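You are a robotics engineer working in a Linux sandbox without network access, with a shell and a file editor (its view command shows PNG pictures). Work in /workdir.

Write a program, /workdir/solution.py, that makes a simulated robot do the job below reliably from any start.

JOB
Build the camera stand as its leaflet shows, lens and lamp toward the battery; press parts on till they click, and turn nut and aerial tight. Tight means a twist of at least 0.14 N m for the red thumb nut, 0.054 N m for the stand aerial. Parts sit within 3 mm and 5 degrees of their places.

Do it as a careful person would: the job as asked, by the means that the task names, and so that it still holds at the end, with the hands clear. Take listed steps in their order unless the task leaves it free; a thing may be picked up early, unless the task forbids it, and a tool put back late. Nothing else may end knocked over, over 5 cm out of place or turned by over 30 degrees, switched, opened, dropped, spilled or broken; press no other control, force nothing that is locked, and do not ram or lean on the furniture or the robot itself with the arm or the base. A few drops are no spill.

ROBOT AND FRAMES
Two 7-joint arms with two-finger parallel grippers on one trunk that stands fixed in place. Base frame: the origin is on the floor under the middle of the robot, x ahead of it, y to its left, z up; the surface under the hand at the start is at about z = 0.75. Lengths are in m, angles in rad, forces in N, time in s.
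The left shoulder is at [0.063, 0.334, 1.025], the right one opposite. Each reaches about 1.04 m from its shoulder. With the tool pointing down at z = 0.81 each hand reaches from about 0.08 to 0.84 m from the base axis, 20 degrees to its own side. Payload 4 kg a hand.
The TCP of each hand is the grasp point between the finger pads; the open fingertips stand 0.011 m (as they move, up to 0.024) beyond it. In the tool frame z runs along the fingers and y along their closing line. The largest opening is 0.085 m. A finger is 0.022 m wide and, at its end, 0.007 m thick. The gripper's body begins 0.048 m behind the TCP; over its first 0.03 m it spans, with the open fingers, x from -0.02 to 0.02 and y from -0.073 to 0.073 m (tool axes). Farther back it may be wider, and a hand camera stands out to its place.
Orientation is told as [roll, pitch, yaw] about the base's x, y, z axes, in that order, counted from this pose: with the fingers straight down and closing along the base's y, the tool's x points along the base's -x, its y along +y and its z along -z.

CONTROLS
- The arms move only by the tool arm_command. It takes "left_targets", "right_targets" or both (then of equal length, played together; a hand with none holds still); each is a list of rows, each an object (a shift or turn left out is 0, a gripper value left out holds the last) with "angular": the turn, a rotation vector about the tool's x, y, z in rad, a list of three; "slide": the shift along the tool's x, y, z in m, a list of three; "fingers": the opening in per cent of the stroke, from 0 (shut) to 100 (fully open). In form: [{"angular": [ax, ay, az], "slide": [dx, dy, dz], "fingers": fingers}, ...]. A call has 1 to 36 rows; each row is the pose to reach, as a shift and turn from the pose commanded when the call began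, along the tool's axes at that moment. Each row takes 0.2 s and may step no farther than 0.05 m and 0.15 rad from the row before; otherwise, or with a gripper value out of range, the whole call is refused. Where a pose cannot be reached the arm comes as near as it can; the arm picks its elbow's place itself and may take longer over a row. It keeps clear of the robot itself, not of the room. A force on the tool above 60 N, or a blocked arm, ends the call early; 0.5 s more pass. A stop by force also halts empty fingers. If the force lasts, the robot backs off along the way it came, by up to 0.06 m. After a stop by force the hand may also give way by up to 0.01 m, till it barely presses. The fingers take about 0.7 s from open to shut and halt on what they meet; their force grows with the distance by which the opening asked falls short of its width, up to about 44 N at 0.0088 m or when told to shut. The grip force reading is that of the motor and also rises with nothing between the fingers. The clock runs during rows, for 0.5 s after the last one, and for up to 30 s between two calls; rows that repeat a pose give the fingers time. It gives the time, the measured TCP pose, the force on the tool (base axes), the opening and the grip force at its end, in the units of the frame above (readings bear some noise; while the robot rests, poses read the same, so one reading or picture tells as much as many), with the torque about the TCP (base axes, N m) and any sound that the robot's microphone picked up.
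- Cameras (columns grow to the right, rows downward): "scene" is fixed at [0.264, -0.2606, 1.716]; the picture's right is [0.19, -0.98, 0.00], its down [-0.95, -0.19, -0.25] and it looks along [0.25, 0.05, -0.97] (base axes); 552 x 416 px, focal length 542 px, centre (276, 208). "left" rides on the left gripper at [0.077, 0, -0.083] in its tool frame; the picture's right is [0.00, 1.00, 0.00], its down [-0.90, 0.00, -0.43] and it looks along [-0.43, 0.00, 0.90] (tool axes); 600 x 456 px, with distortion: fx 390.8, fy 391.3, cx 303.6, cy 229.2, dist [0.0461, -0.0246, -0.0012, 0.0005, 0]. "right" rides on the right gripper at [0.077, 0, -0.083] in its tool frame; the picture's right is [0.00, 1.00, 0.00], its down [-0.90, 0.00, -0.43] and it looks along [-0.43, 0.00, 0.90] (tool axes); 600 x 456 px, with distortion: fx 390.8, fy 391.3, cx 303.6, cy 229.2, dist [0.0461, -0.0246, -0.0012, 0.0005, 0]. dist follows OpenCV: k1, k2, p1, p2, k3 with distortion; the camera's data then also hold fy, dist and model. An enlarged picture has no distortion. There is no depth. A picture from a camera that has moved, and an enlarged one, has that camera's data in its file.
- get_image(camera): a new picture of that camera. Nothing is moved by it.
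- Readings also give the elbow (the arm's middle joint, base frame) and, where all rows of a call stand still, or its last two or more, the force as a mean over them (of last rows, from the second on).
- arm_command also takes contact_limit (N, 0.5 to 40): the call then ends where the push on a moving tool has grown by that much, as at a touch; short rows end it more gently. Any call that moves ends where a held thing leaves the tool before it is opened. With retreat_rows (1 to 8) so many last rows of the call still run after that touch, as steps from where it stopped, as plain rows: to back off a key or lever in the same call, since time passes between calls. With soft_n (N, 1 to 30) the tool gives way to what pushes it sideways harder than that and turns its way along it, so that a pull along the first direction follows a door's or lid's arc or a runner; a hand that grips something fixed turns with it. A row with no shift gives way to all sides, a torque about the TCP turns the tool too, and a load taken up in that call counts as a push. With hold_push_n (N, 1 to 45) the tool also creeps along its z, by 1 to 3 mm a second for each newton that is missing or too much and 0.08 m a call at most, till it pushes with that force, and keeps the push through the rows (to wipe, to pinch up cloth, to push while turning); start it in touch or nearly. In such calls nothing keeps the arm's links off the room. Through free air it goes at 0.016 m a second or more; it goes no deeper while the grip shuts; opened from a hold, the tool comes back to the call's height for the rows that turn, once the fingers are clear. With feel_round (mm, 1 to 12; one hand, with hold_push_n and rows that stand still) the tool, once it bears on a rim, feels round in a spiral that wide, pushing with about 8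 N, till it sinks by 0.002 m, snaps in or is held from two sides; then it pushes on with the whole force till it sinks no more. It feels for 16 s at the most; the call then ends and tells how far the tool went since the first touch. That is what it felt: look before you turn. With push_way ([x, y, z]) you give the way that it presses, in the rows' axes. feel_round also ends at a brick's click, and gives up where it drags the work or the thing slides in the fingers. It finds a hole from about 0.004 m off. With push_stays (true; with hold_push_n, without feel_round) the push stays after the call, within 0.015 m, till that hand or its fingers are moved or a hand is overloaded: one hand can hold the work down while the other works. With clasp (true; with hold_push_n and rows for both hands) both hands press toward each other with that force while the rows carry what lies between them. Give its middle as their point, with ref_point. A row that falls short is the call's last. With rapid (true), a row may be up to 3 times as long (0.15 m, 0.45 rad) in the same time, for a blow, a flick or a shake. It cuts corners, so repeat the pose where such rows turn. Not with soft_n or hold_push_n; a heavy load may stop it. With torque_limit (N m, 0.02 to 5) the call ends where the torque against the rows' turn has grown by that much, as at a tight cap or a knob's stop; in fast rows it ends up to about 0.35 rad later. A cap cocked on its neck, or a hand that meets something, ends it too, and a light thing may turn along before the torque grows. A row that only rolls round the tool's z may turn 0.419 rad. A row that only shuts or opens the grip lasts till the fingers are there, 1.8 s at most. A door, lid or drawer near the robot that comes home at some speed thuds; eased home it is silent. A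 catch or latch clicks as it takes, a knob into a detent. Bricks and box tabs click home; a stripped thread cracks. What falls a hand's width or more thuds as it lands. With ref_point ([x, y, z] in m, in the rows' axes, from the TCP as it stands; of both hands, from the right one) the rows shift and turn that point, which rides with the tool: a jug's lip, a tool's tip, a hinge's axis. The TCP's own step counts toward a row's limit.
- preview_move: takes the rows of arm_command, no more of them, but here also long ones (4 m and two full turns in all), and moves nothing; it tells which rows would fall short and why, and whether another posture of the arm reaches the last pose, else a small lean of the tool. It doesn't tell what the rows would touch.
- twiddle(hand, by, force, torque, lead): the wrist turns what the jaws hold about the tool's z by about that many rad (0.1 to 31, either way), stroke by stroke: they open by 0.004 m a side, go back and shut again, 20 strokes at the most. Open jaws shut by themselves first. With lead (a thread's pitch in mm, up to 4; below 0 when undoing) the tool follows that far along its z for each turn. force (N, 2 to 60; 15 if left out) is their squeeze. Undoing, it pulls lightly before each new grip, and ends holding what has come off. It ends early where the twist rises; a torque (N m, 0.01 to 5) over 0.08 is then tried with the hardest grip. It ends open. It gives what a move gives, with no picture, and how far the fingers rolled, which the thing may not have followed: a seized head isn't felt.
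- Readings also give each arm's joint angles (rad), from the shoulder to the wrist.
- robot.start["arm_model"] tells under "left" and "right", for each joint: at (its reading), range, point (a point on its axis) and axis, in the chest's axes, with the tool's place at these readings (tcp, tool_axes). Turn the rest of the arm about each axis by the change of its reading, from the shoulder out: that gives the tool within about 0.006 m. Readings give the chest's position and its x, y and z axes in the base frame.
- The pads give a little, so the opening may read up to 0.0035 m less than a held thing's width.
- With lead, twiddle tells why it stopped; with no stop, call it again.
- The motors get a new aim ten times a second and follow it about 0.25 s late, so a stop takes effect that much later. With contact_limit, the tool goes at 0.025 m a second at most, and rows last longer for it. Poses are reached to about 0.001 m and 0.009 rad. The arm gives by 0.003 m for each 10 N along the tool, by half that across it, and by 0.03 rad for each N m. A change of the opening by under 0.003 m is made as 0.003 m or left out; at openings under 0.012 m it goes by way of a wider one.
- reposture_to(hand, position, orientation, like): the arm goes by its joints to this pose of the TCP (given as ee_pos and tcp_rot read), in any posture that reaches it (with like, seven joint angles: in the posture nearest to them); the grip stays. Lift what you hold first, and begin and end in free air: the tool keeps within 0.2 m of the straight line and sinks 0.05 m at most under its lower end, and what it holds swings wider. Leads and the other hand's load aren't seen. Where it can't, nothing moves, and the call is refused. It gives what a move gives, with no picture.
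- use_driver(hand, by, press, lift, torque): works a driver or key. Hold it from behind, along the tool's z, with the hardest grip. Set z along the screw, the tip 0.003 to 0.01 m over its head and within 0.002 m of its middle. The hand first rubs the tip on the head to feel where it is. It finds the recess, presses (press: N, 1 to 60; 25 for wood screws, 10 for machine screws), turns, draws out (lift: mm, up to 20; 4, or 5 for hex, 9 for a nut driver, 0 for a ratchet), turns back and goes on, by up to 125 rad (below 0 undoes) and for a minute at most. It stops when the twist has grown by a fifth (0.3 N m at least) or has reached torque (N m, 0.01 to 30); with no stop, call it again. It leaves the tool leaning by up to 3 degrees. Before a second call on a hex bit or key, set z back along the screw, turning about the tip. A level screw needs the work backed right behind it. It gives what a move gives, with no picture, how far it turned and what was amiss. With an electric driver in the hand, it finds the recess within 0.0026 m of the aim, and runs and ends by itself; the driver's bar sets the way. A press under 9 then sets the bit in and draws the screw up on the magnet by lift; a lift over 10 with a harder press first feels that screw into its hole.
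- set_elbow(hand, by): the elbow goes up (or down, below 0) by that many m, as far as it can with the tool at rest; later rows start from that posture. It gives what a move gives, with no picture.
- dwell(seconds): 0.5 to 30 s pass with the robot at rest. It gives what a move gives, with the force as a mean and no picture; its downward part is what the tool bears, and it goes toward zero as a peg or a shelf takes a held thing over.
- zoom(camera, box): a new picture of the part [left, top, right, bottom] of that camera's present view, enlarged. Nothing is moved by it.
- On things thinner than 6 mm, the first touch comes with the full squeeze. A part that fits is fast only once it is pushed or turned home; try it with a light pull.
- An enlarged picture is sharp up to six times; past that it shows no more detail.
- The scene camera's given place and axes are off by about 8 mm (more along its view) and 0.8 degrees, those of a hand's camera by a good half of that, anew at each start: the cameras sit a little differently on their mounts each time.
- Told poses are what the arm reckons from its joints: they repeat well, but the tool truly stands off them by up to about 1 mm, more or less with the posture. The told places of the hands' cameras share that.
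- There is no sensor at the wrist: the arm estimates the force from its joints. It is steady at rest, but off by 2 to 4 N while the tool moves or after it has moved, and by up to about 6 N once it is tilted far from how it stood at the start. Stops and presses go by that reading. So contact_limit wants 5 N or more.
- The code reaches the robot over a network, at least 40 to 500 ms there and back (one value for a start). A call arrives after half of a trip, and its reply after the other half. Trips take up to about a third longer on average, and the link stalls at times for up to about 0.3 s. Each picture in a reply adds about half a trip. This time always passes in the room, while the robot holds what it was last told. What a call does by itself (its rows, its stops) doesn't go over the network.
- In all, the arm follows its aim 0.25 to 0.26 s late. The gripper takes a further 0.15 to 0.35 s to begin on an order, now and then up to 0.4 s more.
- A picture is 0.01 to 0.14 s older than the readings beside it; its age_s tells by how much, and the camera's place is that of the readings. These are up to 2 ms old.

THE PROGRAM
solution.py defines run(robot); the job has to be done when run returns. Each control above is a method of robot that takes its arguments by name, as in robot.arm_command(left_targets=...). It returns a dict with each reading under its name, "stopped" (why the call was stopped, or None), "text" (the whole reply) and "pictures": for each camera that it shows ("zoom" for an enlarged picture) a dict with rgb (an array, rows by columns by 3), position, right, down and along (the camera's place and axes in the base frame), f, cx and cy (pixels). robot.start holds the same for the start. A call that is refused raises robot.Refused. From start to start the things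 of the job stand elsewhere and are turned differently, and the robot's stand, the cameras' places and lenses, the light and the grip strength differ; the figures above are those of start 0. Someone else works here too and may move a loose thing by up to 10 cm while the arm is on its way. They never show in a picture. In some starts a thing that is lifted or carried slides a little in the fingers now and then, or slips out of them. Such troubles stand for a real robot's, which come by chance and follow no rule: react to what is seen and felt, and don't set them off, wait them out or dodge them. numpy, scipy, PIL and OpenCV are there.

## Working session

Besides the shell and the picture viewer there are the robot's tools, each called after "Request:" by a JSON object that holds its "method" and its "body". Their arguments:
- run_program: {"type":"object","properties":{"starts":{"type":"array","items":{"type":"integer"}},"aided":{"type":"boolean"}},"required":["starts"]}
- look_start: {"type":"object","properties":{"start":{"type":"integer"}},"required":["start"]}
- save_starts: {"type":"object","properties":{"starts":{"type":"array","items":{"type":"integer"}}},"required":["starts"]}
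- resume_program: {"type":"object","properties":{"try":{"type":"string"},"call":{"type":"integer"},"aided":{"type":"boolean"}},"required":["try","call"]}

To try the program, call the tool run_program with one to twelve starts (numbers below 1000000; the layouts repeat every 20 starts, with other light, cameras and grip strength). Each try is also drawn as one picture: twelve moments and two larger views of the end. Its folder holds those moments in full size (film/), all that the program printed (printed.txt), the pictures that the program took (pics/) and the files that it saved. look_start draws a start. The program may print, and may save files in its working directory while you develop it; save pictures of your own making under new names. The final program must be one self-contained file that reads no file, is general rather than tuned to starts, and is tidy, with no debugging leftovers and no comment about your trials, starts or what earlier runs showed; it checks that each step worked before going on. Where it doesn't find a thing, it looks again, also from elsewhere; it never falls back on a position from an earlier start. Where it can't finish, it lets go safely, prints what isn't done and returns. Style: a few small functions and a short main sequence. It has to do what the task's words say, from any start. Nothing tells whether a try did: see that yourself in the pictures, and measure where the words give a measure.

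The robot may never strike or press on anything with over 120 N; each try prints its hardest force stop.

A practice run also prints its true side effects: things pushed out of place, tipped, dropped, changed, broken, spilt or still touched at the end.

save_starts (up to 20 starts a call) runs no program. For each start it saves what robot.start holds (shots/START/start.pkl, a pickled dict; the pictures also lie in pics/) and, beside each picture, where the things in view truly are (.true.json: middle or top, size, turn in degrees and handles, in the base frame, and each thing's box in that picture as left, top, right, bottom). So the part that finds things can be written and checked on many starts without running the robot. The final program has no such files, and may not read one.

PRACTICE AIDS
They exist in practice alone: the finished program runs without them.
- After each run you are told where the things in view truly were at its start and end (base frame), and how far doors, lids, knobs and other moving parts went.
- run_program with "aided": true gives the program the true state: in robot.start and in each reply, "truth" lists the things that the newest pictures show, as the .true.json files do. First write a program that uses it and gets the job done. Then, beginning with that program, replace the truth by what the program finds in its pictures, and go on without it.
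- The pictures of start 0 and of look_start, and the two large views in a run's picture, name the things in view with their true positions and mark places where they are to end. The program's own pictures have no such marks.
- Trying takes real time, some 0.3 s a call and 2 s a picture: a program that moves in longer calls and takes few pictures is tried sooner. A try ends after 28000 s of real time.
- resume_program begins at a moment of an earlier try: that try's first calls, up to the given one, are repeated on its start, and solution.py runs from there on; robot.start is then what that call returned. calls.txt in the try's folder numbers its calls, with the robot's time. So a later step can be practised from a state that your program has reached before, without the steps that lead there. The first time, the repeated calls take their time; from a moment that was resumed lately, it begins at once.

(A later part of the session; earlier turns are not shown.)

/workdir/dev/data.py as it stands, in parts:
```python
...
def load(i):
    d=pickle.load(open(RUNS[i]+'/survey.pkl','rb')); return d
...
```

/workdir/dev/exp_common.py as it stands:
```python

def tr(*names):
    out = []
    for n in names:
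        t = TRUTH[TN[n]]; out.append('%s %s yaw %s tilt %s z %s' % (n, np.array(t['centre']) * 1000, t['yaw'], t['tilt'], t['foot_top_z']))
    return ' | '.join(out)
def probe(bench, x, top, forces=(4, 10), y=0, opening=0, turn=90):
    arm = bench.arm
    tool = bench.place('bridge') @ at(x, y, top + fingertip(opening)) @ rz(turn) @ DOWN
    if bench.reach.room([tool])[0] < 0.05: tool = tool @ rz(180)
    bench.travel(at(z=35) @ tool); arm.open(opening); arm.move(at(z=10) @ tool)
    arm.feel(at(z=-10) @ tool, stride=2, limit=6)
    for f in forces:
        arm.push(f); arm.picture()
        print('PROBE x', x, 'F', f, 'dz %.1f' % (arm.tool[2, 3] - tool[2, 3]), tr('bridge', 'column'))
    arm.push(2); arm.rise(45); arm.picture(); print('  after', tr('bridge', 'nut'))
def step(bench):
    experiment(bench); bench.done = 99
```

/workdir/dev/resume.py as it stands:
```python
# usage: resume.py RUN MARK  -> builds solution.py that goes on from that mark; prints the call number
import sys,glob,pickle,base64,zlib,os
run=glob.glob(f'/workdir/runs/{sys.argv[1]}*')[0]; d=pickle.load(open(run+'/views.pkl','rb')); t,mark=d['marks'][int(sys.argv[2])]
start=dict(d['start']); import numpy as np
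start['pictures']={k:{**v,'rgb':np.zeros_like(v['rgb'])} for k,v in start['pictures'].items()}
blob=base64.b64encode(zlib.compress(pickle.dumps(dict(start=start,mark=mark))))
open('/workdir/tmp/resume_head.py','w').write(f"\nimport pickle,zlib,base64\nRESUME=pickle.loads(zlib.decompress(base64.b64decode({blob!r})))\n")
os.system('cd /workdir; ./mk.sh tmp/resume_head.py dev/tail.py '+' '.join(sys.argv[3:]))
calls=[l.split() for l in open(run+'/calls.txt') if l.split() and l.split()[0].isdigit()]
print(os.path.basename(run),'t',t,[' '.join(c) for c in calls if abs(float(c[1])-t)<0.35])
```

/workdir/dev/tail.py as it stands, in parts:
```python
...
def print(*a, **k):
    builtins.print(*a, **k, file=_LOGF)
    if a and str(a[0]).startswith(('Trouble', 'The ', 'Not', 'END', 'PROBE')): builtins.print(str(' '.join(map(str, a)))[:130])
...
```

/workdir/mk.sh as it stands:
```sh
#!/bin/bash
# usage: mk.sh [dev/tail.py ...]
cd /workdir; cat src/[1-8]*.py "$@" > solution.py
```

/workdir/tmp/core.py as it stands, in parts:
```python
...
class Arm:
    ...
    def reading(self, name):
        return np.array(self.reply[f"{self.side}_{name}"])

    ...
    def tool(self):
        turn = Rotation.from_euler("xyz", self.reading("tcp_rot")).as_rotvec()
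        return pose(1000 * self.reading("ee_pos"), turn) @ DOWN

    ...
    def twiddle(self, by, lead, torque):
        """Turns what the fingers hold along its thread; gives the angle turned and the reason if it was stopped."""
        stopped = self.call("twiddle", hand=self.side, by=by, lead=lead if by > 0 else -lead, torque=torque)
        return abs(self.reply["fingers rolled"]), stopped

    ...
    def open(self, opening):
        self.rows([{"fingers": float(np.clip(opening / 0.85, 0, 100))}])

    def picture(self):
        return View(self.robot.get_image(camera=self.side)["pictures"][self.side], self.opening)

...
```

```bash
cd /workdir && cat > tmp/e2.py <<'EOF'
def experiment(bench):
    arm = bench.arm
    def st(tag): print('PROBE', tag, 't%d' % arm.reply['t'], np.round(arm.reading('joint angles'), 2).tolist(), round(1000 * arm.reading('elbow')[1] - bench.reach.wall), 'z%.1f' % arm.tool[2, 3], arm.reply.get('fingers rolled'))
    st('begin')
    for by in (0.5, 1, 2, 3, 4, 5):
        arm.twiddle(by, 0.75, 0.11); st(by); print(arm.reply['text'][:600])
        if by in (0.5, 3): arm.picture(); print('PROBE', tr('aerial'))
    for by in (-0.5, -2, -4):
        arm.twiddle(by, 0.75, 0.11); st(by)
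EOF
python3 dev/resume.py 047_start18 6 dev/exp_common.py tmp/e2.py
```

```text
047_start18 t 215.9 ['98 215.9 s arm_command']
```

Request:
{"method": "resume_program", "body": {"try": "047_start18", "call": 98, "aided": true}}

```text
start 18: the program ran to its end; ended at 375 s after 36 calls; force stops 0; side effects: none; picture: runs/049_start18/film.png
truly, at the start (base frame, m): stand foot middle [0.431, -0.33, 0.77], turned -112.0 degrees; stand bridge middle [0.497, -0.519, 0.759], turned -1.0 degrees; lamp filter middle [0.615, -0.075, 0.781], turned 0.0 degrees; stand battery middle [0.625, -0.412, 0.758], turned 77.0 degrees; stand aerial middle [0.555, -0.075, 0.791], turned -90.0 degrees; stand column middle [0.561, -0.337, 0.805], turned -56.0 degrees; red thumb nut middle [0.576, -0.212, 0.757], turned 19.0 degrees; stand camera middle [0.397, -0.142, 0.768], turned -104.0 degrees; stand lamp middle [0.662, -0.502, 0.766], turned 32.0 degrees; plug-in microphone middle [0.543, -0.018, 0.758], turned -69.0 degrees; thumb nut middle [0.46, 0.05, 0.757], turned -90.0 degrees; pack cover middle [0.48, 0.2, 0.754], turned -90.0 degrees; contact board middle [0.605, 0.05, 0.754], turned 0.0 degrees; pack base middle [0.565, 0.2, 0.8], turned -90.0 degrees; battery cell middle [0.69, 0.12, 0.786], turned -90.0 degrees; battery cell middle [0.69, 0.152, 0.786], turned -90.0 degrees
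truly, at the end (base frame, m): stand foot middle [0.431, -0.33, 0.77], turned -112.0 degrees; stand bridge middle [0.498, -0.521, 0.759], turned -2.0 degrees; lamp filter middle [0.615, -0.075, 0.781], turned 0.0 degrees; stand battery middle [0.397, -0.317, 0.794], turned -112.0 degrees; stand aerial middle [0.375, -0.371, 0.809], turned 132.0 degrees; stand column middle [0.561, -0.337, 0.805], turned -56.0 degrees; red thumb nut middle [0.576, -0.212, 0.757], turned 19.0 degrees; stand camera middle [0.397, -0.142, 0.768], turned -104.0 degrees; stand lamp middle [0.662, -0.502, 0.766], turned 32.0 degrees; plug-in microphone middle [0.543, -0.018, 0.759], turned -69.0 degrees; cell spacer middle [0.605, 0.35, 0.755], turned 0.0 degrees; pack cover middle [0.48, 0.2, 0.754], turned -90.0 degrees; pack base middle [0.565, 0.2, 0.8], turned -90.0 degrees
PROBE begin t215 [-0.39, 0.44, -0.34, 2.23, 0.29, 0.51, 1.03] 287 z823.6 None
PROBE 0.5 t221 [-0.28, 0.42, -0.19, 2.23, 0.17, 0.49, 0.64] 308 z823.5 0.506
PROBE aerial [ 375. -371.  811.] yaw -100.0 tilt 0 z [0.773, 0.848]
PROBE 1 t227 [-0.05, 0.41, 0.1, 2.24, -0.07, 0.5, -0.11] 346 z823.4 0.995
PROBE 2 t236 [0.38, 0.47, 0.67, 2.26, -0.54, 0.57, -1.61] 425 z823.1 2.007
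PROBE 3 t253 [0.56, 0.56, 0.95, 2.26, -0.74, 0.68, -2.3] 474 z822.8 3.002
PROBE aerial [ 375. -371.  810.] yaw -85.0 tilt 0 z [0.772, 0.847]
PROBE 4 t272 [0.69, 0.67, 1.18, 2.26, -0.9, 0.81, -2.96] 523 z822.3 3.997
PROBE 5 t303 [0.5, 0.52, 0.85, 2.25, -0.66, 0.63, -1.93] 457 z821.8 4.992
PROBE -0.5 t308 [0.41, 0.48, 0.7, 2.26, -0.56, 0.58, -1.55] 432 z821.9 -0.506
PROBE -2 t319 [-0.03, 0.42, 0.12, 2.24, -0.09, 0.49, -0.04] 349 z822.1 -2.007
PROBE -4 t332 [-0.84, 0.67, -1.02, 2.21, 0.89, 0.76, 2.95] 162 z822.7 -3.997
Trouble: the camera is not where it was.
The camera stand is built.
END t 375.0 elbow 108 calls 33 pics 1 real 208
```

```bash
cd /workdir && cut -c1-260 runs/049_start18/log.txt | grep -v "^right_\|^left_\|^chest\|^t:\|^TRUE" | tail -22; tail -26 runs/049_start18/calls.txt | tr '\n' ';'; grep -h "^END" runs/04[0-7]*/log.txt | cut -c1-40 | tr '\n' ';'; grep -l "has to be turned" runs/04*/printed.txt
```

```text
   t272 experiment/twiddle {'torque': 0.11} [0.7 0.2 1.8] F [ 0.1 -0.3 -0.9] w 18.7 3.997  
PROBE 4 t272 [0.69, 0.67, 1.18, 2.26, -0.9, 0.81, -2.96] 523 z822.3 3.997
   t303 experiment/twiddle {'torque': 0.11} [ 1.  -0.4  1.3] F [-0.2 -1.7 -0.7] w 18.7 4.992  
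PROBE 5 t303 [0.5, 0.52, 0.85, 2.25, -0.66, 0.63, -1.93] 457 z821.8 4.992
   t308 experiment/twiddle {'torque': 0.11} [ 1.1 -0.1  1.4] F [ 0.  -1.2 -0.8] w 18.7 -0.506  
PROBE -0.5 t308 [0.41, 0.48, 0.7, 2.26, -0.56, 0.58, -1.55] 432 z821.9 -0.506
   t319 experiment/twiddle {'torque': 0.11} [0.7 0.3 1.6] F [ 1.5 -0.9  1.1] w 18.7 -2.007  
PROBE -2 t319 [-0.03, 0.42, 0.12, 2.24, -0.09, 0.49, -0.04] 349 z822.1 -2.007
   t332 experiment/twiddle {'torque': 0.11} [ 0.9 -0.   2.2] F [1.9 0.3 0.5] w 18.7 -3.997  
PROBE -4 t332 [-0.84, 0.67, -1.02, 2.21, 0.89, 0.76, 2.95] 162 z822.7 -3.997
   !elbow 108 [ 375.1 -371.5  937.5] [-1.1  0.7 -1.6  2.   0.8  1.2  3. ]
   t334 look_from/travel/move  z 137.2 F [-0.6 -1.  -1.1] w 18.7   
   t337 look_from/travel/move  z 137.2 F [ 2.7 -0.1 -1.4] w 18.7   
   t339 look_from/travel/move  z 136.9 F [-1.2 -0.2 -0.5] w 18.7   
   t340 look_from/travel/move  z 136.5 F [ 1.5 -0.9 -0.8] w 18.7   
   t343 look_from/travel/move  z 137.1 F [ 1.6 -1.5  0. ] w 18.7   
   see#0 straighten/sight camera [ 0.  0. -0.] [ 0. -0. -0.] 0.0 true-err [ 0.8 -0.9  0.5] 
Trouble: the camera is not where it was.
   t367 withdraw/let_go/feel  z -26.4 F [-0.1 -0.2  1.7] w 18.7  row 7: touch commanded pose now lies on the row's line, a 
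The camera stand is built.
END t 375.0 elbow 108 calls 33 pics 1 real 208
   foot [0. 0. 0.] -0.0   battery [0. 0. 0.] -0.0   aerial [0. 0. 0.] -0.0
109 332.4 s twiddle;110 333.8 s arm_command;111 334.9 s set_elbow;112 335.7 s arm_command;113 337.0 s set_elbow;114 337.8 s arm_command;115 339.0 s set_elbow;116 339.8 s arm_command;117 340.9 s set_elbow;118 341.9 s arm_command;119 343.6 s set_elbow;120 345.0 s arm_command;121 346.2 s arm_command;122 347.4 s arm_command;123 349.4 s arm_command;124 353.0 s arm_command;125 356.1 s arm_command;126 356.2 s zoom;127 360.5 s arm_command;128 361.3 s arm_command;129 365.5 s arm_command;130 367.4 s arm_command;131 368.6 s arm_command;132 369.8 s arm_command;133 373.2 s arm_command;134 375.0 s arm_command;END t 1161.2 elbow 187 calls 287 pics 88;END t 2432.7 elbow 119 calls 528 pics 21;END t 1848.3 elbow 171 calls 517 pics 30;END t 1052.3 elbow 164 calls 268 pics 87;END t 1645.1 elbow 144 calls 386 pics 11;END t 1669.2 elbow 199 calls 372 pics 11;END t 1722.9 elbow 143 calls 401 pics 13;END t 944.8 elbow 181 calls 266 pics 85 ;END t 995.7 elbow 172 calls 278 pics 89 ;END t 2849.6 elbow 136 calls 715 pics 37;END t 1012.0 elbow 217 calls 299 pics 89;END t 1789.4 elbow 112 calls 379 pics 27;END t 1825.3 elbow 57 calls 391 pics 264;END t 1177.5 elbow 199 calls 285 pics 91;END t 409.9 elbow 114 calls 152 pics 57 ;END t 433.0 elbow 296 calls 142 pics 57 ;END t 476.2 elbow 206 calls 166 pics 60 ;END t 437.6 elbow 213 calls 148 pics 57 ;END t 1497.8 elbow 68 calls 340 pics 111;END t 299.9 elbow 101 calls 56 pics 2 re;END t 3287.1 elbow 165 calls 649 pics 41;END t 4650.2 elbow 141 calls 1658 pics 4;END t 1608.1 elbow 159 calls 347 pics 11;END t 1078.7 elbow 116 calls 276 pics 86;END t 1978.5 elbow 62 calls 494 pics 252;END t 1029.6 elbow 232 calls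 271 pics 87;END t 983.6 elbow 232 calls 282 pics 89 ;END t 1701.2 elbow 82 calls 481 pics 183;END t 1018.0 elbow 259 calls 275 pics 87;END t 2211.3 elbow 147 calls 490 pics 18;runs/040_start3/printed.txt
runs/041_start5/printed.txt
runs/041_start6/printed.txt
runs/041_start7/printed.txt
runs/042_start10/printed.txt
runs/047_start12/printed.txt
runs/047_start9/printed.txt
```

```bash
cd /workdir && grep -h "unscrew" runs/047*/log.txt runs/041_start5/log.txt runs/041_start6/log.txt runs/040_start3/log.txt | cut -c1-190; grep "bridge" runs/047_start18/log.txt | head -3 | cut -c1-170;  grep "^== battery" runs/047_start18/log.txt; python3 - <<'EOF'
import pickle
L=pickle.load(open('/workdir/runs/047_start18/views.pkl','rb'))['log']
print([(i,e['truth']['stand bridge']['centre'][:2]) for i,e in enumerate(L[:36]) if 'stand bridge' in e['truth'] and (i==0 or e['truth']['stand bridge']!=L[i-1]['truth'].get('stand bridge'))])
EOF
```

```text
   t857 take/unscrew/twiddle {'torque': 0.7} [ 472.7 -273.2  894.9] F [ 0.8 -2.3  2.3] w 40.8 -12.008  
   t927 take/unscrew/twiddle {'torque': 0.35} [ 472.9 -272.9  897.7] F [ 0.9 -4.   0.8] w 40.8 -12.008  
   t997 take/unscrew/twiddle {'torque': 0.35} [ 472.4 -272.6  898.7] F [-0.1 -3.1  1.3] w 40.3 -12.008  
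   t1019 take/unscrew/twiddle {'torque': 0.35} [ 472.6 -273.   904.4] F [ 1.9 -2.8 -0.4] w 26.8 -4.538 it has come off its thread and is still held 
   t1205 take/unscrew/twiddle {'torque': 0.7} [ 470.8 -311.9  895.2] F [ 0.6  0.6 -0.4] w 40.0 -12.008  
   t1268 take/unscrew/twiddle {'torque': 0.35} [ 471.2 -312.2  896.6] F [-0.4 -1.3 -0.3] w 38.0 -12.008  
   t1339 take/unscrew/twiddle {'torque': 0.35} [ 471.  -312.1  898.4] F [ 0.9 -0.5  0. ] w 38.0 -12.008  
   t1362 take/unscrew/twiddle {'torque': 0.35} [ 470.2 -311.9  904.3] F [-0.7  0.5 -1.9] w 24.7 -4.712 it has come off its thread and is still held 
   t941 take/unscrew/twiddle {'torque': 0.7} [ 546.3 -264.3  895. ] F [-0.7 -0.7  0.6] w 40.1 -12.008  
   t1002 take/unscrew/twiddle {'torque': 0.7} [ 546.1 -264.2  896.7] F [1.6 0.7 0.1] w 38.1 -12.008  
   t1072 take/unscrew/twiddle {'torque': 0.7} [ 546.4 -263.9  899. ] F [ 0.8 -0.1  0.8] w 38.1 -12.008  
   t1092 take/unscrew/twiddle {'torque': 0.7} [ 546.1 -264.6  904.6] F [ 1.4  0.6 -0.8] w 24.8 -3.665 it has come off its thread and is still held 
   t926 take/unscrew/twiddle {'torque': 0.7} [ 545.4 -289.7  894.7] F [ 0.3 -1.9  0.9] w 40.8 -12.008  
   t987 take/unscrew/twiddle {'torque': 0.7} [ 545.3 -289.3  896.3] F [-0.4 -1.5  1.3] w 40.8 -12.008  
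   t1059 take/unscrew/twiddle {'torque': 0.7} [ 545.8 -289.6  898.8] F [-0.8 -0.7  1.2] w 40.8 -12.008  
   t1080 take/unscrew/twiddle {'torque': 0.7} [ 544.4 -290.   903.3] F [0.2 0.2 1.7] w 26.9 -3.84 it has come off its thread and is still held 
   t1157 take/unscrew/twiddle {'torque': 0.7} [ 503.2 -227.6  895.2] F [-1.3 -0.8 -0.4] w 40.9 -12.008  
   t1219 take/unscrew/twiddle {'torque': 0.7} [ 503.4 -227.2  898.4] F [-1.   2.5 -0.7] w 40.3 -12.008  
   t1292 take/unscrew/twiddle {'torque': 0.7} [ 503.1 -227.   899.5] F [-0.8  1.6  0.7] w 40.3 -12.008  
   t1314 take/unscrew/twiddle {'torque': 0.7} [ 503.4 -227.6  903.9] F [ 0.  -0.4 -1.1] w 24.8 -4.014 it has come off its thread and is still held 
   inspect#33 bridge 1 [0.8, 0.8, 0.64, 0.58] [0.3 0.1] up [-0. -0.  1.]
== bridge t365 MOUNT price 2.2 grip 30/48 *0 slant 0 0 [ 497.4 -519.6  750. ] -> [ 449.  -338.3  855. ]
   see#34 take/sight bridge [-0.4  0.4  0. ] [-0.   0.  -0.1] 0.8 true-err [-0.  -0.2  0.3] 
== battery t101 move price 14.9 grip 40/58 *0 slant 0 0 [ 600.9 -407.5  758. ] -> [ 628.  -219.2  758. ]
== battery t126 move price 8.5 grip 40/58 *0 slant -35 55 [ 628.  -219.2  758. ] -> [ 640. -320.  750.]
== battery t153 MOUNT price 2.6 grip 16/34 *0 slant 0 0 [ 640. -320.  750.] -> [ 397.2 -317.3  770. ]
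[(0, [0.497, -0.519]), (35, [0.449, -0.337])]
```

```bash
cd /workdir && ls src && wc -l src/* && cat src/5_arm.py
```

```text
1_geometry.py
2_shapes.py
3_sight.py
4_search.py
5_arm.py
6_plan.py
7_bench.py
8_job.py
   71 src/1_geometry.py
  133 src/2_shapes.py
  169 src/3_sight.py
  278 src/4_search.py
  210 src/5_arm.py
  221 src/6_plan.py
  222 src/7_bench.py
  358 src/8_job.py
 1662 total
# ---------------------------------------------------------------- the arm

def turns_zyz(R):
    return np.arctan2(R[..., 1, 2], R[..., 0, 2]), np.arccos(np.clip(R[..., 2, 2], -1, 1)), \
        np.arctan2(R[..., 2, 1], -R[..., 2, 0])


def joint_places(start, side):
    return 1000 * (np.array(start["arm_model"][side]["point"]) + start["chest position"])


class Reach:
    """The right arm's inverse kinematics, for a row of elbow places."""

    SWIVELS = np.radians(np.arange(-60, 61, 15))

    def __init__(self, start):
        model, joints = start["arm_model"]["right"], joint_places(start, "right")
        self.shoulder, self.limits = joints[1], np.array(model["range"])
        self.upper, self.fore = np.linalg.norm(joints[3] - joints[1]), np.linalg.norm(joints[5] - joints[3])
        self.hand = 1000 * np.linalg.norm(np.array(model["tcp"]) - model["point"][5])
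        self.straight, self.wall = np.array(model["tool_axes"]).T, -600.0
        for axis, angle in list(zip(model["axis"], model["at"]))[::-1]:
            self.straight = pose(turn=-angle * np.array(axis))[:3, :3] @ self.straight

    def postures(self, tools):
        """Joint angles (poses x swivels x 7) and how much room each posture leaves (rad, below 0 if out of reach)."""
        line = tools[:, :3, 3] - self.hand * tools[:, :3, 2] - self.shoulder
        span, line = np.linalg.norm(line, axis=1)[:, None], unit(line)[:, None]
        bend = np.arccos(np.clip((span ** 2 - self.upper ** 2 - self.fore ** 2) / (2 * self.upper * self.fore), -1, 1))
        rise = np.arctan2(self.fore * np.sin(bend), self.upper + self.fore * np.cos(bend))[..., None]
        up = unit([0, 0, 1] - line * line[..., 2:])
        out = np.cos(self.SWIVELS)[:, None] * up + np.sin(self.SWIVELS)[:, None] * np.cross(line, up)
        upper = np.cos(rise) * line + np.sin(rise) * out
        hinge = np.cross(out, line)
        fore = unit(span[..., None] * line - self.upper * upper)
        q1, q2, q3 = turns_zyz(np.stack([np.cross(hinge, upper), hinge, upper], -1))
        q5, q6, q7 = turns_zyz(np.stack([np.cross(hinge, fore), hinge, fore], -2)
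                               @ (tools[:, None, :3, :3] @ self.straight.T))
        back = np.abs(q3) > 2
        q1, q2, q3 = np.where(back, wrap(q1 + np.pi), q1), np.where(back, -q2, q2), np.where(back, wrap(q3 + np.pi), q3)
        angles = np.stack([q1, q2, -q3, bend + 0 * q1, -q5, q6, -q7], -1)
        room = np.minimum(angles - self.limits[:, 0], self.limits[:, 1] - angles).min(-1)
        aside = self.shoulder[1] + np.minimum(span * line[..., 1], self.upper * upper[..., 1] - 50) - self.wall
        room = np.minimum.reduce([room, q6 - 0.1, bend - 0.2 + 0 * q1, 2.2 - np.abs(q5), (aside - 55) / 150,
                                  0.45 * (2.6 + q7)])
        return angles, np.minimum(room, 0.5) - 0.25 * self.SWIVELS ** 2

    def elbow_rooms(self, tools, elbow):
        """How near the wall the elbow may come at each of the poses, if it is at the y of `elbow` in the first.

        The arm lets it drift as it goes, and the faster the farther the wrist is rolled forward.
        """
        angles = self.postures(tools)[0]
        places = self.shoulder[1] + self.upper * np.sin(angles[..., 0]) * np.sin(angles[..., 1])
        swivel = np.abs(places[0] - elbow).argmin()
        steps = np.array([gap(A, B) for A, B in zip([tools[0], *tools], tools)]) @ [0.2, 1.2]
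        drift = np.cumsum(steps * np.interp(angles[:, swivel, 6], (0.8, 1.8), (1, 4)))
        return elbow + places[:, swivel] - places[0, swivel] - drift - self.wall

    def room(self, *stages):
        """The room left along each of several moves; every stage is a stack with one pose per move."""
        angles, rooms = zip(*[self.postures(np.array(stage)) for stage in stages])
        rolls = np.array(angles)[..., 6]
        return np.where(np.ptp(rolls, axis=0) < 2, np.min(rooms, axis=0), -1).max(1)

    def drawn_in(self, T):
        """The pose, drawn toward the shoulder if the arm would have to stretch out for it."""
        line = T[:3, 3] - self.hand * T[:3, 2] - self.shoulder
        most = np.sqrt(max((self.upper + self.fore - 12) ** 2 - line[2] ** 2, 0))
        return at(*unit(line[:2]) * min(0, most - np.linalg.norm(line[:2]))) @ T

    def posture(self, *tools):
        """The best joint angles for the first pose, given that the others are to follow."""
        angles, rooms = self.postures(np.array(tools))
        return angles[0, rooms.min(0).argmax()]


def glide(A, B, spin=None, stride=45.0, twist=0.14):
    """Poses along the straight way from A to B, turning by `spin` (rad) about the upright."""
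    spin = wrap(heading(B) - heading(A)) if spin is None else spin
    rest = turn_of(inv(A) @ pose(turn=(0, 0, -spin)) @ B)
    shift = B[:3, 3] - A[:3, 3]
    count = int(max(np.linalg.norm(shift) / stride, (abs(spin) + np.linalg.norm(rest)) / twist)) + 1
    path = []
    for share in np.arange(1, count + 1) / count:
        T = pose(turn=(0, 0, share * spin)) @ A @ pose(turn=share * rest)
        T[:3, 3] = A[:3, 3] + share * shift
        path.append(T)
    return path


def upright(T):
    """The tool pose T with the fingers turned straight down."""
    return pose(T[:3, 3], (0, 0, heading(T))) @ DOWN


class Trouble(Exception):
    """Something is not as it should be."""


class Arm:
    """One arm with its gripper and camera."""

    def __init__(self, robot, side, reach):
        self.robot, self.side, self.reach, self.reply, self.clicked = robot, side, reach, robot.start, False
        self.lens, self.shoulder = robot.start["pictures"][side], joint_places(robot.start, side)[1]

    def reading(self, name):
        return np.array(self.reply[f"{self.side}_{name}"])

    @property
    def tool(self):
        turn = Rotation.from_euler("xyz", self.reading("tcp_rot")).as_rotvec()
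        return pose(1000 * self.reading("ee_pos"), turn) @ DOWN

    @property
    def opening(self):
        return 1000 * float(self.reading("gripper_width"))

    def holds(self, width):
        return max(width - 6, 2) < self.opening < width + 3

    def call(self, control, **arguments):
        try:
            self.reply = getattr(self.robot, control)(**arguments)
        except self.robot.Refused as refusal:
            raise Trouble(f"{control} was refused ({refusal})") from None
        self.clicked |= "snap" in str(self.reply.get("heard"))
        return self.reply["stopped"]

    def rows(self, rows, **options):
        """Gives the reason if the rows were stopped. Fingers that have lost a thing get the time to shut."""
        stopped = self.call("arm_command", **{f"{self.side}_targets": rows}, **options)
        if "left the tool" in str(stopped):
            self.call("dwell", seconds=1)
        return stopped

    def elbow_rooms(self, path):
        return self.reach.elbow_rooms(np.array([self.tool, *path]), 1000 * self.reading("elbow")[1])

    def follow(self, path, **options):
        """Runs through the poses, raising the elbow as it nears the wall. Gives the reason if it was stopped."""
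        while path:
            if self.elbow_rooms(path[:3]).min() < 125:
                self.call("set_elbow", hand=self.side, by=0.15)
            room, *rooms = self.elbow_rooms(path[:18])
            if rooms[0] < min(85, room - 15):
                return "the elbow would come too near the wall"
            count = max(1, np.cumprod(np.array(rooms) > 120).sum())
            steps, path = inv(self.tool) @ np.array(glide(self.tool, path[0]) + path[1:count]), path[count:]
            stopped = self.rows([{"slide": (step[:3, 3] / 1000).tolist(), "angular": turn_of(step).tolist()}
                                 for step in steps], **options)
            if stopped:
                return stopped
        return None

    def move(self, *path):
        """Goes through the poses in free air."""
        stopped = self.follow([T for A, B in zip([self.tool, *path], path) for T in glide(A, B)] + [path[-1]])
        if stopped:
            raise Trouble(f"the arm was stopped ({stopped})")

    def trim(self, T):
        """Takes out what is left of the offset from T, down to the arm's own step."""
        for _ in range(3):
            if np.abs(self.tool[:3, 3] - T[:3, 3]).max() > 0.6 or gap(self.tool, T)[1] > 0.55:
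                self.move(T)

    def feel(self, T, stride=2.0, limit=7):
        """Goes slowly toward T, but only until it touches something."""
        return self.follow(glide(self.tool, T, stride=stride) + [T], contact_limit=limit)

    def push(self, force, lean=0.22, **options):
        """Pushes straight down. The aim leans toward the shoulder, since the arm gives outward under the load."""
        way = unit(np.r_[lean * unit(self.shoulder[:2] - self.tool[:2, 3]), -1])
        self.rows([{}] * 8, hold_push_n=force, push_way=(way @ self.tool[:3, :3]).tolist(), **options)

    def twiddle(self, by, lead, torque):
        """Turns what the fingers hold along its thread; gives the angle turned and the reason if it was stopped."""
        stopped = self.call("twiddle", hand=self.side, by=by, lead=lead if by > 0 else -lead, torque=torque)
        return abs(self.reply["fingers rolled"]), stopped

    def rise(self, height):
        self.move(at(z=height) @ self.tool)

    def reposture(self, T, angles):
        orientation = Rotation.from_matrix((T @ DOWN)[:3, :3]).as_euler("xyz")
        self.call("reposture_to", hand=self.side, position=(T[:3, 3] / 1000).tolist(),
                  orientation=orientation.tolist(), like=angles.tolist())

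    def open(self, opening):
        self.rows([{"fingers": float(np.clip(opening / 0.85, 0, 100))}])

    def picture(self):
        return View(self.robot.get_image(camera=self.side)["pictures"][self.side], self.opening)

    def close_up(self, points, margin=10.0):
        """An enlarged picture of the points with a margin (mm) round them."""
        seen = apply(inv(self.tool @ MOUNT @ View.correction), points)
        depth = np.maximum(seen[:, 2:], 30)
        pixels = [self.lens["cx"], self.lens["cy"]] + self.lens["f"] * seen[:, :2] / depth
        size = np.array(self.lens["rgb"].shape[1::-1])
        border = margin * self.lens["f"] / depth.mean()
        low = np.clip(pixels.min(0) - border, 0, size - 80)
        high = np.clip(pixels.max(0) + border, low + 80, size)
        reply = self.robot.zoom(camera=self.side, box=[int(value) for value in (*low, *high)])
        return View(reply["pictures"]["zoom"], self.opening)
```

```bash
cd /workdir && cat src/8_job.py
```

```text
# ---------------------------------------------------------------- handling the parts

def unscrew(arm, name, grip):
    """Turns a gripped part back until it is off its thread."""
    (lead, torque, _), height, rolled = THREADS[name], arm.tool[2, 3], 0
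    for _ in range(8):
        rolled += arm.twiddle(-12, lead, torque * (2 if rolled < 2 else 1))[0]
        if arm.holds(grip.width):
            return
        arm.rise(height + lead * rolled / 2 / np.pi - arm.tool[2, 3])
    raise Trouble(f"the {name} does not come off")


def lift_off(bench):
    """Draws the load out of its seat. A part that withstands this light pull has clicked home after all."""
    arm, name = bench.arm, bench.load
    if arm.feel(at(z=SEATS[name].entry + 5) @ arm.tool, stride=5, limit=10):
        arm.clicked = not bench.dropped()
        raise Trouble(f"the {name} did not come off the stand")
    bench.mount(name, None)


def take(bench, name, grip):
    """Closes the fingers on a part, notes how it sits between them, and lifts it off the stand if it is on there."""
    arm = bench.arm
    arm.open(grip.opening)
    bench.travel(bench.place(name) @ grip.pose @ BACK_OFF)
    tool = bench.sight(name) @ grip.pose
    arm.move(tool @ BACK_OFF)
    if arm.feel(tool, stride=15, limit=8) and gap(arm.tool, tool)[0] > 2:
        arm.move(arm.tool @ BACK_OFF)
        raise Trouble(f"something is in the way at the {name}")
    arm.trim(tool)
    arm.open(0)
    if not arm.holds(grip.width):
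        arm.open(grip.opening)
        arm.move(arm.tool @ BACK_OFF)
        raise Trouble(f"the fingers missed the {name}")
    x, _, z = (inv(tool) @ arm.tool)[:3, 3]
    if name in bench.mounted and name in THREADS:
        unscrew(arm, name, grip)
    bench.load, bench.grip, bench.misses = name, grip._replace(pose=grip.pose @ at(x, 0, z)), 0
    bench.fallen.pop(name, None)
    if bench.things.pop(name, None) is None:
        lift_off(bench)


def release(bench):
    bench.arm.open(bench.grip.opening)
    bench.load = None
    bench.arm.move(bench.arm.tool @ BACK_OFF)


def let_go(bench):
    """Lowers the load onto a free place until it touches, whichever way it hangs in the fingers."""
    arm = bench.arm
    spot = bench.ground().spots(arm.tool[:3, 3])[0]
    bench.travel(pose(spot[:3, 3] + [0, 0, 130], turn_of(arm.tool)))
    arm.feel(at(z=-125) @ arm.tool, stride=5, limit=6)
    bench.lose(bench.load)
    release(bench)


def back_out(bench, height):
    """Lifts the load again. Fingers that have lost it open first, for they may have shut on something else."""
    if bench.dropped():
        bench.lose(bench.load)
        release(bench)
    else:
        bench.arm.rise(height)


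def check_grip(bench):
    """Looks whether the load has slid in the fingers and allows for that. False if that calls for a new plan."""
    arm, name, T = bench.arm, bench.load, bench.place(bench.load)
    if bench.dropped():
        raise Trouble(f"the {name} has left the fingers")
    view = arm.close_up(corners(name, T), 15)
    seen, found = held_pose(view, SHAPES[name], T, arm.tool @ at(z=12))
    near = max(gap(seen, T)) < 8
    if found < (SEEN if near else 0.7):
        let_go(bench)
        raise Trouble(f"the {name} was not in the fingers as it should be")
    if view.apart(corners(name, T), corners(name, seen)) > 1.2:
        bench.grip = bench.grip._replace(pose=inv(seen) @ arm.tool)
    return near


def put_down(bench, target):
    """Sets the load on the table."""
    arm, name = bench.arm, bench.load
    bench.travel(at(z=35) @ target @ bench.grip.pose)
    if not check_grip(bench):
        return
    arm.move(at(z=14) @ target @ bench.grip.pose)
    arm.feel(at(z=-5) @ target @ bench.grip.pose, limit=6)
    if bench.place(name)[2, 3] - target[2, 3] > 7 or bench.dropped():
        back_out(bench, 20)
        bench.misses += 2
        raise Trouble(f"the {name} did not come down on the table")
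    bench.things[name] = target
    release(bench)


def insert(bench, target):
    """Lowers the load into its seat, feeling round for the way in if it meets the rim."""
    arm, name, seat = bench.arm, bench.load, SEATS[bench.load]
    turned = inv(bench.seat(name)) @ target
    bench.travel(at(z=seat.entry + 25) @ target @ bench.grip.pose)
    mouth = apply(target, np.c_[rect(40, 40), [0, seat.entry] * 2])
    if not any([bench.glance("foot"), seat.parent != "foot" and bench.glance(seat.parent, mouth)]):
        raise Trouble(f"the {seat.parent} is not where it was")
    if not check_grip(bench):
        return
    target = bench.seat(name) @ turned
    arm.move(at(z=seat.entry + 5) @ target @ bench.grip.pose)
    arm.trim(at(z=seat.entry + 5) @ target @ bench.grip.pose)
    arm.clicked = False
    arm.feel(at(z=-4) @ target @ bench.grip.pose)
    if bench.place(name)[2, 3] - target[2, 3] > seat.touch + 2 and not bench.dropped():
        arm.push(10, lean=0, feel_round=3)
    if not arm.clicked and (bench.place(name)[2, 3] - target[2, 3] > seat.touch + 2.5 or bench.dropped()):
        back_out(bench, seat.entry + 20)
        bench.misses += 1
        bench.grip = bench.grip._replace(mounts=bench.misses < 2)
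        raise Trouble(f"the {name} did not go into its seat")
    bench.mount(name, bench.mounted[seat.parent] @ seat.pose)
    bench.seated = name


def push_till_click(arm, most):
    """Pushes harder and harder until it clicks, and eases off again."""
    forces = [force for force in (10, 16, 22, 28, 34, 40, 45) if force <= most and not arm.clicked]
    for force in forces:
        arm.push(force)
        if arm.clicked or force == forces[-1]:
            return arm.push(2)


def from_above(bench, place, turns, opening):
    """Takes the hand over a place, in the easiest of the turns; gives the pose that has the fingertips there."""
    tools = np.array([place @ at(z=fingertip(opening)) @ rz(turn) @ DOWN for turn in turns])
    tool = tools[(bench.ground().hand_price(at(z=3) @ tools, opening) + reach_price(bench.reach, tools)).argmin()]
    bench.travel(at(z=40) @ tool)
    return tool


def press(bench, name):
    """Presses on a part's top with the shut fingers."""
    arm = bench.arm
    tool = from_above(bench, bench.place(name) @ at(z=SHAPES[name].corners[:, 2].max()), SEATS[name].holds, 0)
    tool = inv(bench.place(name)) @ tool
    tool = bench.sight(name) @ tool
    arm.open(0)
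    arm.move(at(z=12) @ tool)
    arm.feel(at(z=-11) @ tool, stride=3, limit=6)
    on_top = -8 < arm.tool[2, 3] - tool[2, 3] < 5
    if on_top:
        push_till_click(arm, 45)
    arm.rise(60)
    if not on_top:
        raise Trouble(f"the {name} does not sit right")


def screw(bench, name):
    """Turns a part about its axis until the twist has risen and a further try gets it no farther."""
    arm, (lead, torque, least), rolled = bench.arm, THREADS[name], 0
    centred = at(*bench.things["stand"][:2] @ bench.mounted[name][:, 3] - arm.tool[:2, 3]) @ upright(arm.tool)
    if gap(arm.tool, centred)[0] > 1.8 or gap(arm.tool, centred)[1] > 2:
        arm.open(bench.grip.width + 10)
        arm.move(centred)
    for _ in range(8):
        turn, stopped = arm.twiddle(20, lead, torque)
        rolled += turn
        if stopped and turn < 0.3:
            return rolled > least
        if not stopped and rolled > least + 20:
            break
    return False


def fasten(bench, name):
    """Makes a seated part fast and lets it go. If that fails, the part will be lifted off and seated anew."""
    arm, fast, bench.seated = bench.arm, True, None
    if name in THREADS:
        fast = screw(bench, name)
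    if bench.load:
        push_till_click(arm, CLICKS.get(name, 0))
        release(bench)
    if name in CLICKS:
        if not arm.clicked:
            press(bench, name)
        fast, arm.clicked = arm.clicked, False
    else:
        bench.look_from(bench.outlook(name, bench.place(name), []))
        bench.sight(name)
    if fast:
        bench.done += 1
    elif name == "camera":
        print("The camera does not click on this shoe, so the bridge has to be turned round.")
        bench.mount("bridge", bench.mounted["bridge"] @ rz(180))
        bench.done = ORDER.index("bridge")
    else:
        raise Trouble(f"the {name} is not fast")


def straighten(bench):
    """If the bridge stands askew within its play, pinches the microphone at its true place to line the head up."""
    arm = bench.arm
    for _ in range(2):
        bench.look_from(bench.outlook("bridge", bench.place("bridge"), []))
        ends = [(inv(bench.things["stand"]) @ T)[1, 3] for T in (bench.sight("camera"), bench.sight("lamp"))]
        if np.ptp(ends) < 3:
            return
        arm.open(45)
        tool = from_above(bench, bench.things["stand"] @ BUILT["microphone"] @ at(z=46), (0, 180), 45)
        arm.move(tool)
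        arm.trim(tool)
        arm.open(0)
        arm.open(45)
        arm.rise(60)


# ---------------------------------------------------------------- the job

def starts(bench, name, ground):
    """The priced grips with which a part's next move can begin."""
    if name == bench.load:
        return [(bench.grip, 0)]
    if name not in bench.layout():
        raise Trouble(f"the {name} is not to be seen")
    if name not in bench.inspected and name not in bench.mounted:
        bench.inspect(name)
    return takings(ground, bench.reach, name, bench.place(name), name in bench.mounted)


def plan(bench, name, *without):
    ground = bench.ground(name, *without)
    grips_now = starts(bench, name, ground)
    seats = [bench.seat(name) @ rz(turn) for turn in SEATS[name].turns]
    return move_on(ground, bench.reach, name, bench.place(name), grips_now, seats)


def carry(bench, name, move):
    """Takes a part to the move's target. A grip that leads to trouble costs more from then on."""
    try:
        if not bench.load:
            take(bench, name, move.grip)
        (insert if move.final else put_down)(bench, move.target)
    except Trouble:
        bench.failed_grips[move.grip.pose.tobytes()] += 0.4 if bench.dropped() else 1
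        raise


def set_aside(bench, name):
    """Moves a part to a free place, well away from where the stand will grow."""
    grips_now = starts(bench, name, bench.ground(name))
    ground = bench.ground(name, built=[part for part in ORDER if part != name])
    move = move_aside(ground, bench.reach, name, bench.place(name), grips_now)
    if move:
        return carry(bench, name, move)
    if bench.load:
        let_go(bench)
    raise Trouble(f"there is no good way to set the {name} aside")


def hemmed_in(bench):
    """The loose parts that would be hard to get at once the stand has grown."""
    def price(name, built):
        grips_then = takings(bench.ground(name, *built, built=built), bench.reach, name, bench.things[name])
        return min([price for _, price in grips_then], default=np.inf)

    return [name for number, name in enumerate(ORDER)
            if name in bench.things and price(name, ORDER[:number]) > price(name, ()) + 4]


def culprit(bench, name):
    """The loose part that keeps another from being mounted."""
    ends = np.array([bench.seat(name)[:3, 3], middle(name, bench.place(name))])
    others = [other for other in bench.things if other in ORDER and other != name]
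    others.sort(key=lambda other: np.linalg.norm(ends - middle(other, bench.things[other]), axis=1).min())
    for other in others[:3]:
        if plan(bench, name, other):
            return other
    raise Trouble(f"there is no way to mount the {name}")


def take_stock(bench):
    """Looks over the table anew and clears the room round the stand."""
    if bench.load in bench.mounted:
        release(bench)
    elif bench.dropped() and bench.arm.opening < 2:
        bench.lose(bench.load)
        bench.load = None
    elif bench.dropped() or (bench.load and bench.misses > 3):
        let_go(bench)
    bench.survey()
    for name in hemmed_in(bench):
        if not bench.load and bench.cleared[name] < 3:
            bench.cleared[name] += 1
            set_aside(bench, name)


def step(bench):
    """Does the one thing that is due next."""
    name = ORDER[bench.done]
    too_early = [part for part in ORDER[bench.done + 1:] if part in bench.mounted]
    if name == bench.seated or (name in CLICKS and name in bench.mounted and bench.arm.clicked):
        fasten(bench, name)
    elif bench.doubtful:
        take_stock(bench)
    elif bench.load not in (None, name):
        set_aside(bench, bench.load)
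    elif too_early:
        set_aside(bench, too_early[-1])
    elif move := plan(bench, name):
        carry(bench, name, move)
    else:
        set_aside(bench, bench.load or culprit(bench, name))


def get_ready(robot, bench):
    """Parks the left hand and brings the right arm into a posture that leaves its wrist room to turn."""
    Arm(robot, "left", bench.reach).move(at(380, 420, 1100) @ DOWN)
    bench.arm.rise(OVERVIEW[2, 3] - bench.arm.tool[2, 3])
    if bench.arm.reading("joint angles")[6] > 0:
        bench.arm.reposture(OVERVIEW, bench.reach.posture(OVERVIEW))


def withdraw(bench):
    """Lets go of whatever is still held and takes the hand clear."""
    if bench.load:
        let_go(bench)
    bench.look_from(OVERVIEW)


def attempt(action, *arguments):
    """Whether the action went through without trouble."""
    try:
        action(*arguments)
        return True
    except Trouble as trouble:
        print(f"Trouble: {trouble}.")
        return False


def run(robot):
    bench, steps, troubles = Bench(robot), 0, 0
    attempt(get_ready, robot, bench)
    while bench.done < len(ORDER) and steps < 150 and troubles < 30:
        steps += 1
        if not attempt(step, bench):
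            bench.doubtful, troubles = True, troubles + 1
    left = ORDER[bench.done:]
    if not left:
        attempt(straighten, bench)
    attempt(withdraw, bench)
    print(f"Not done: {', '.join(left)}." if left else "The camera stand is built.")
```

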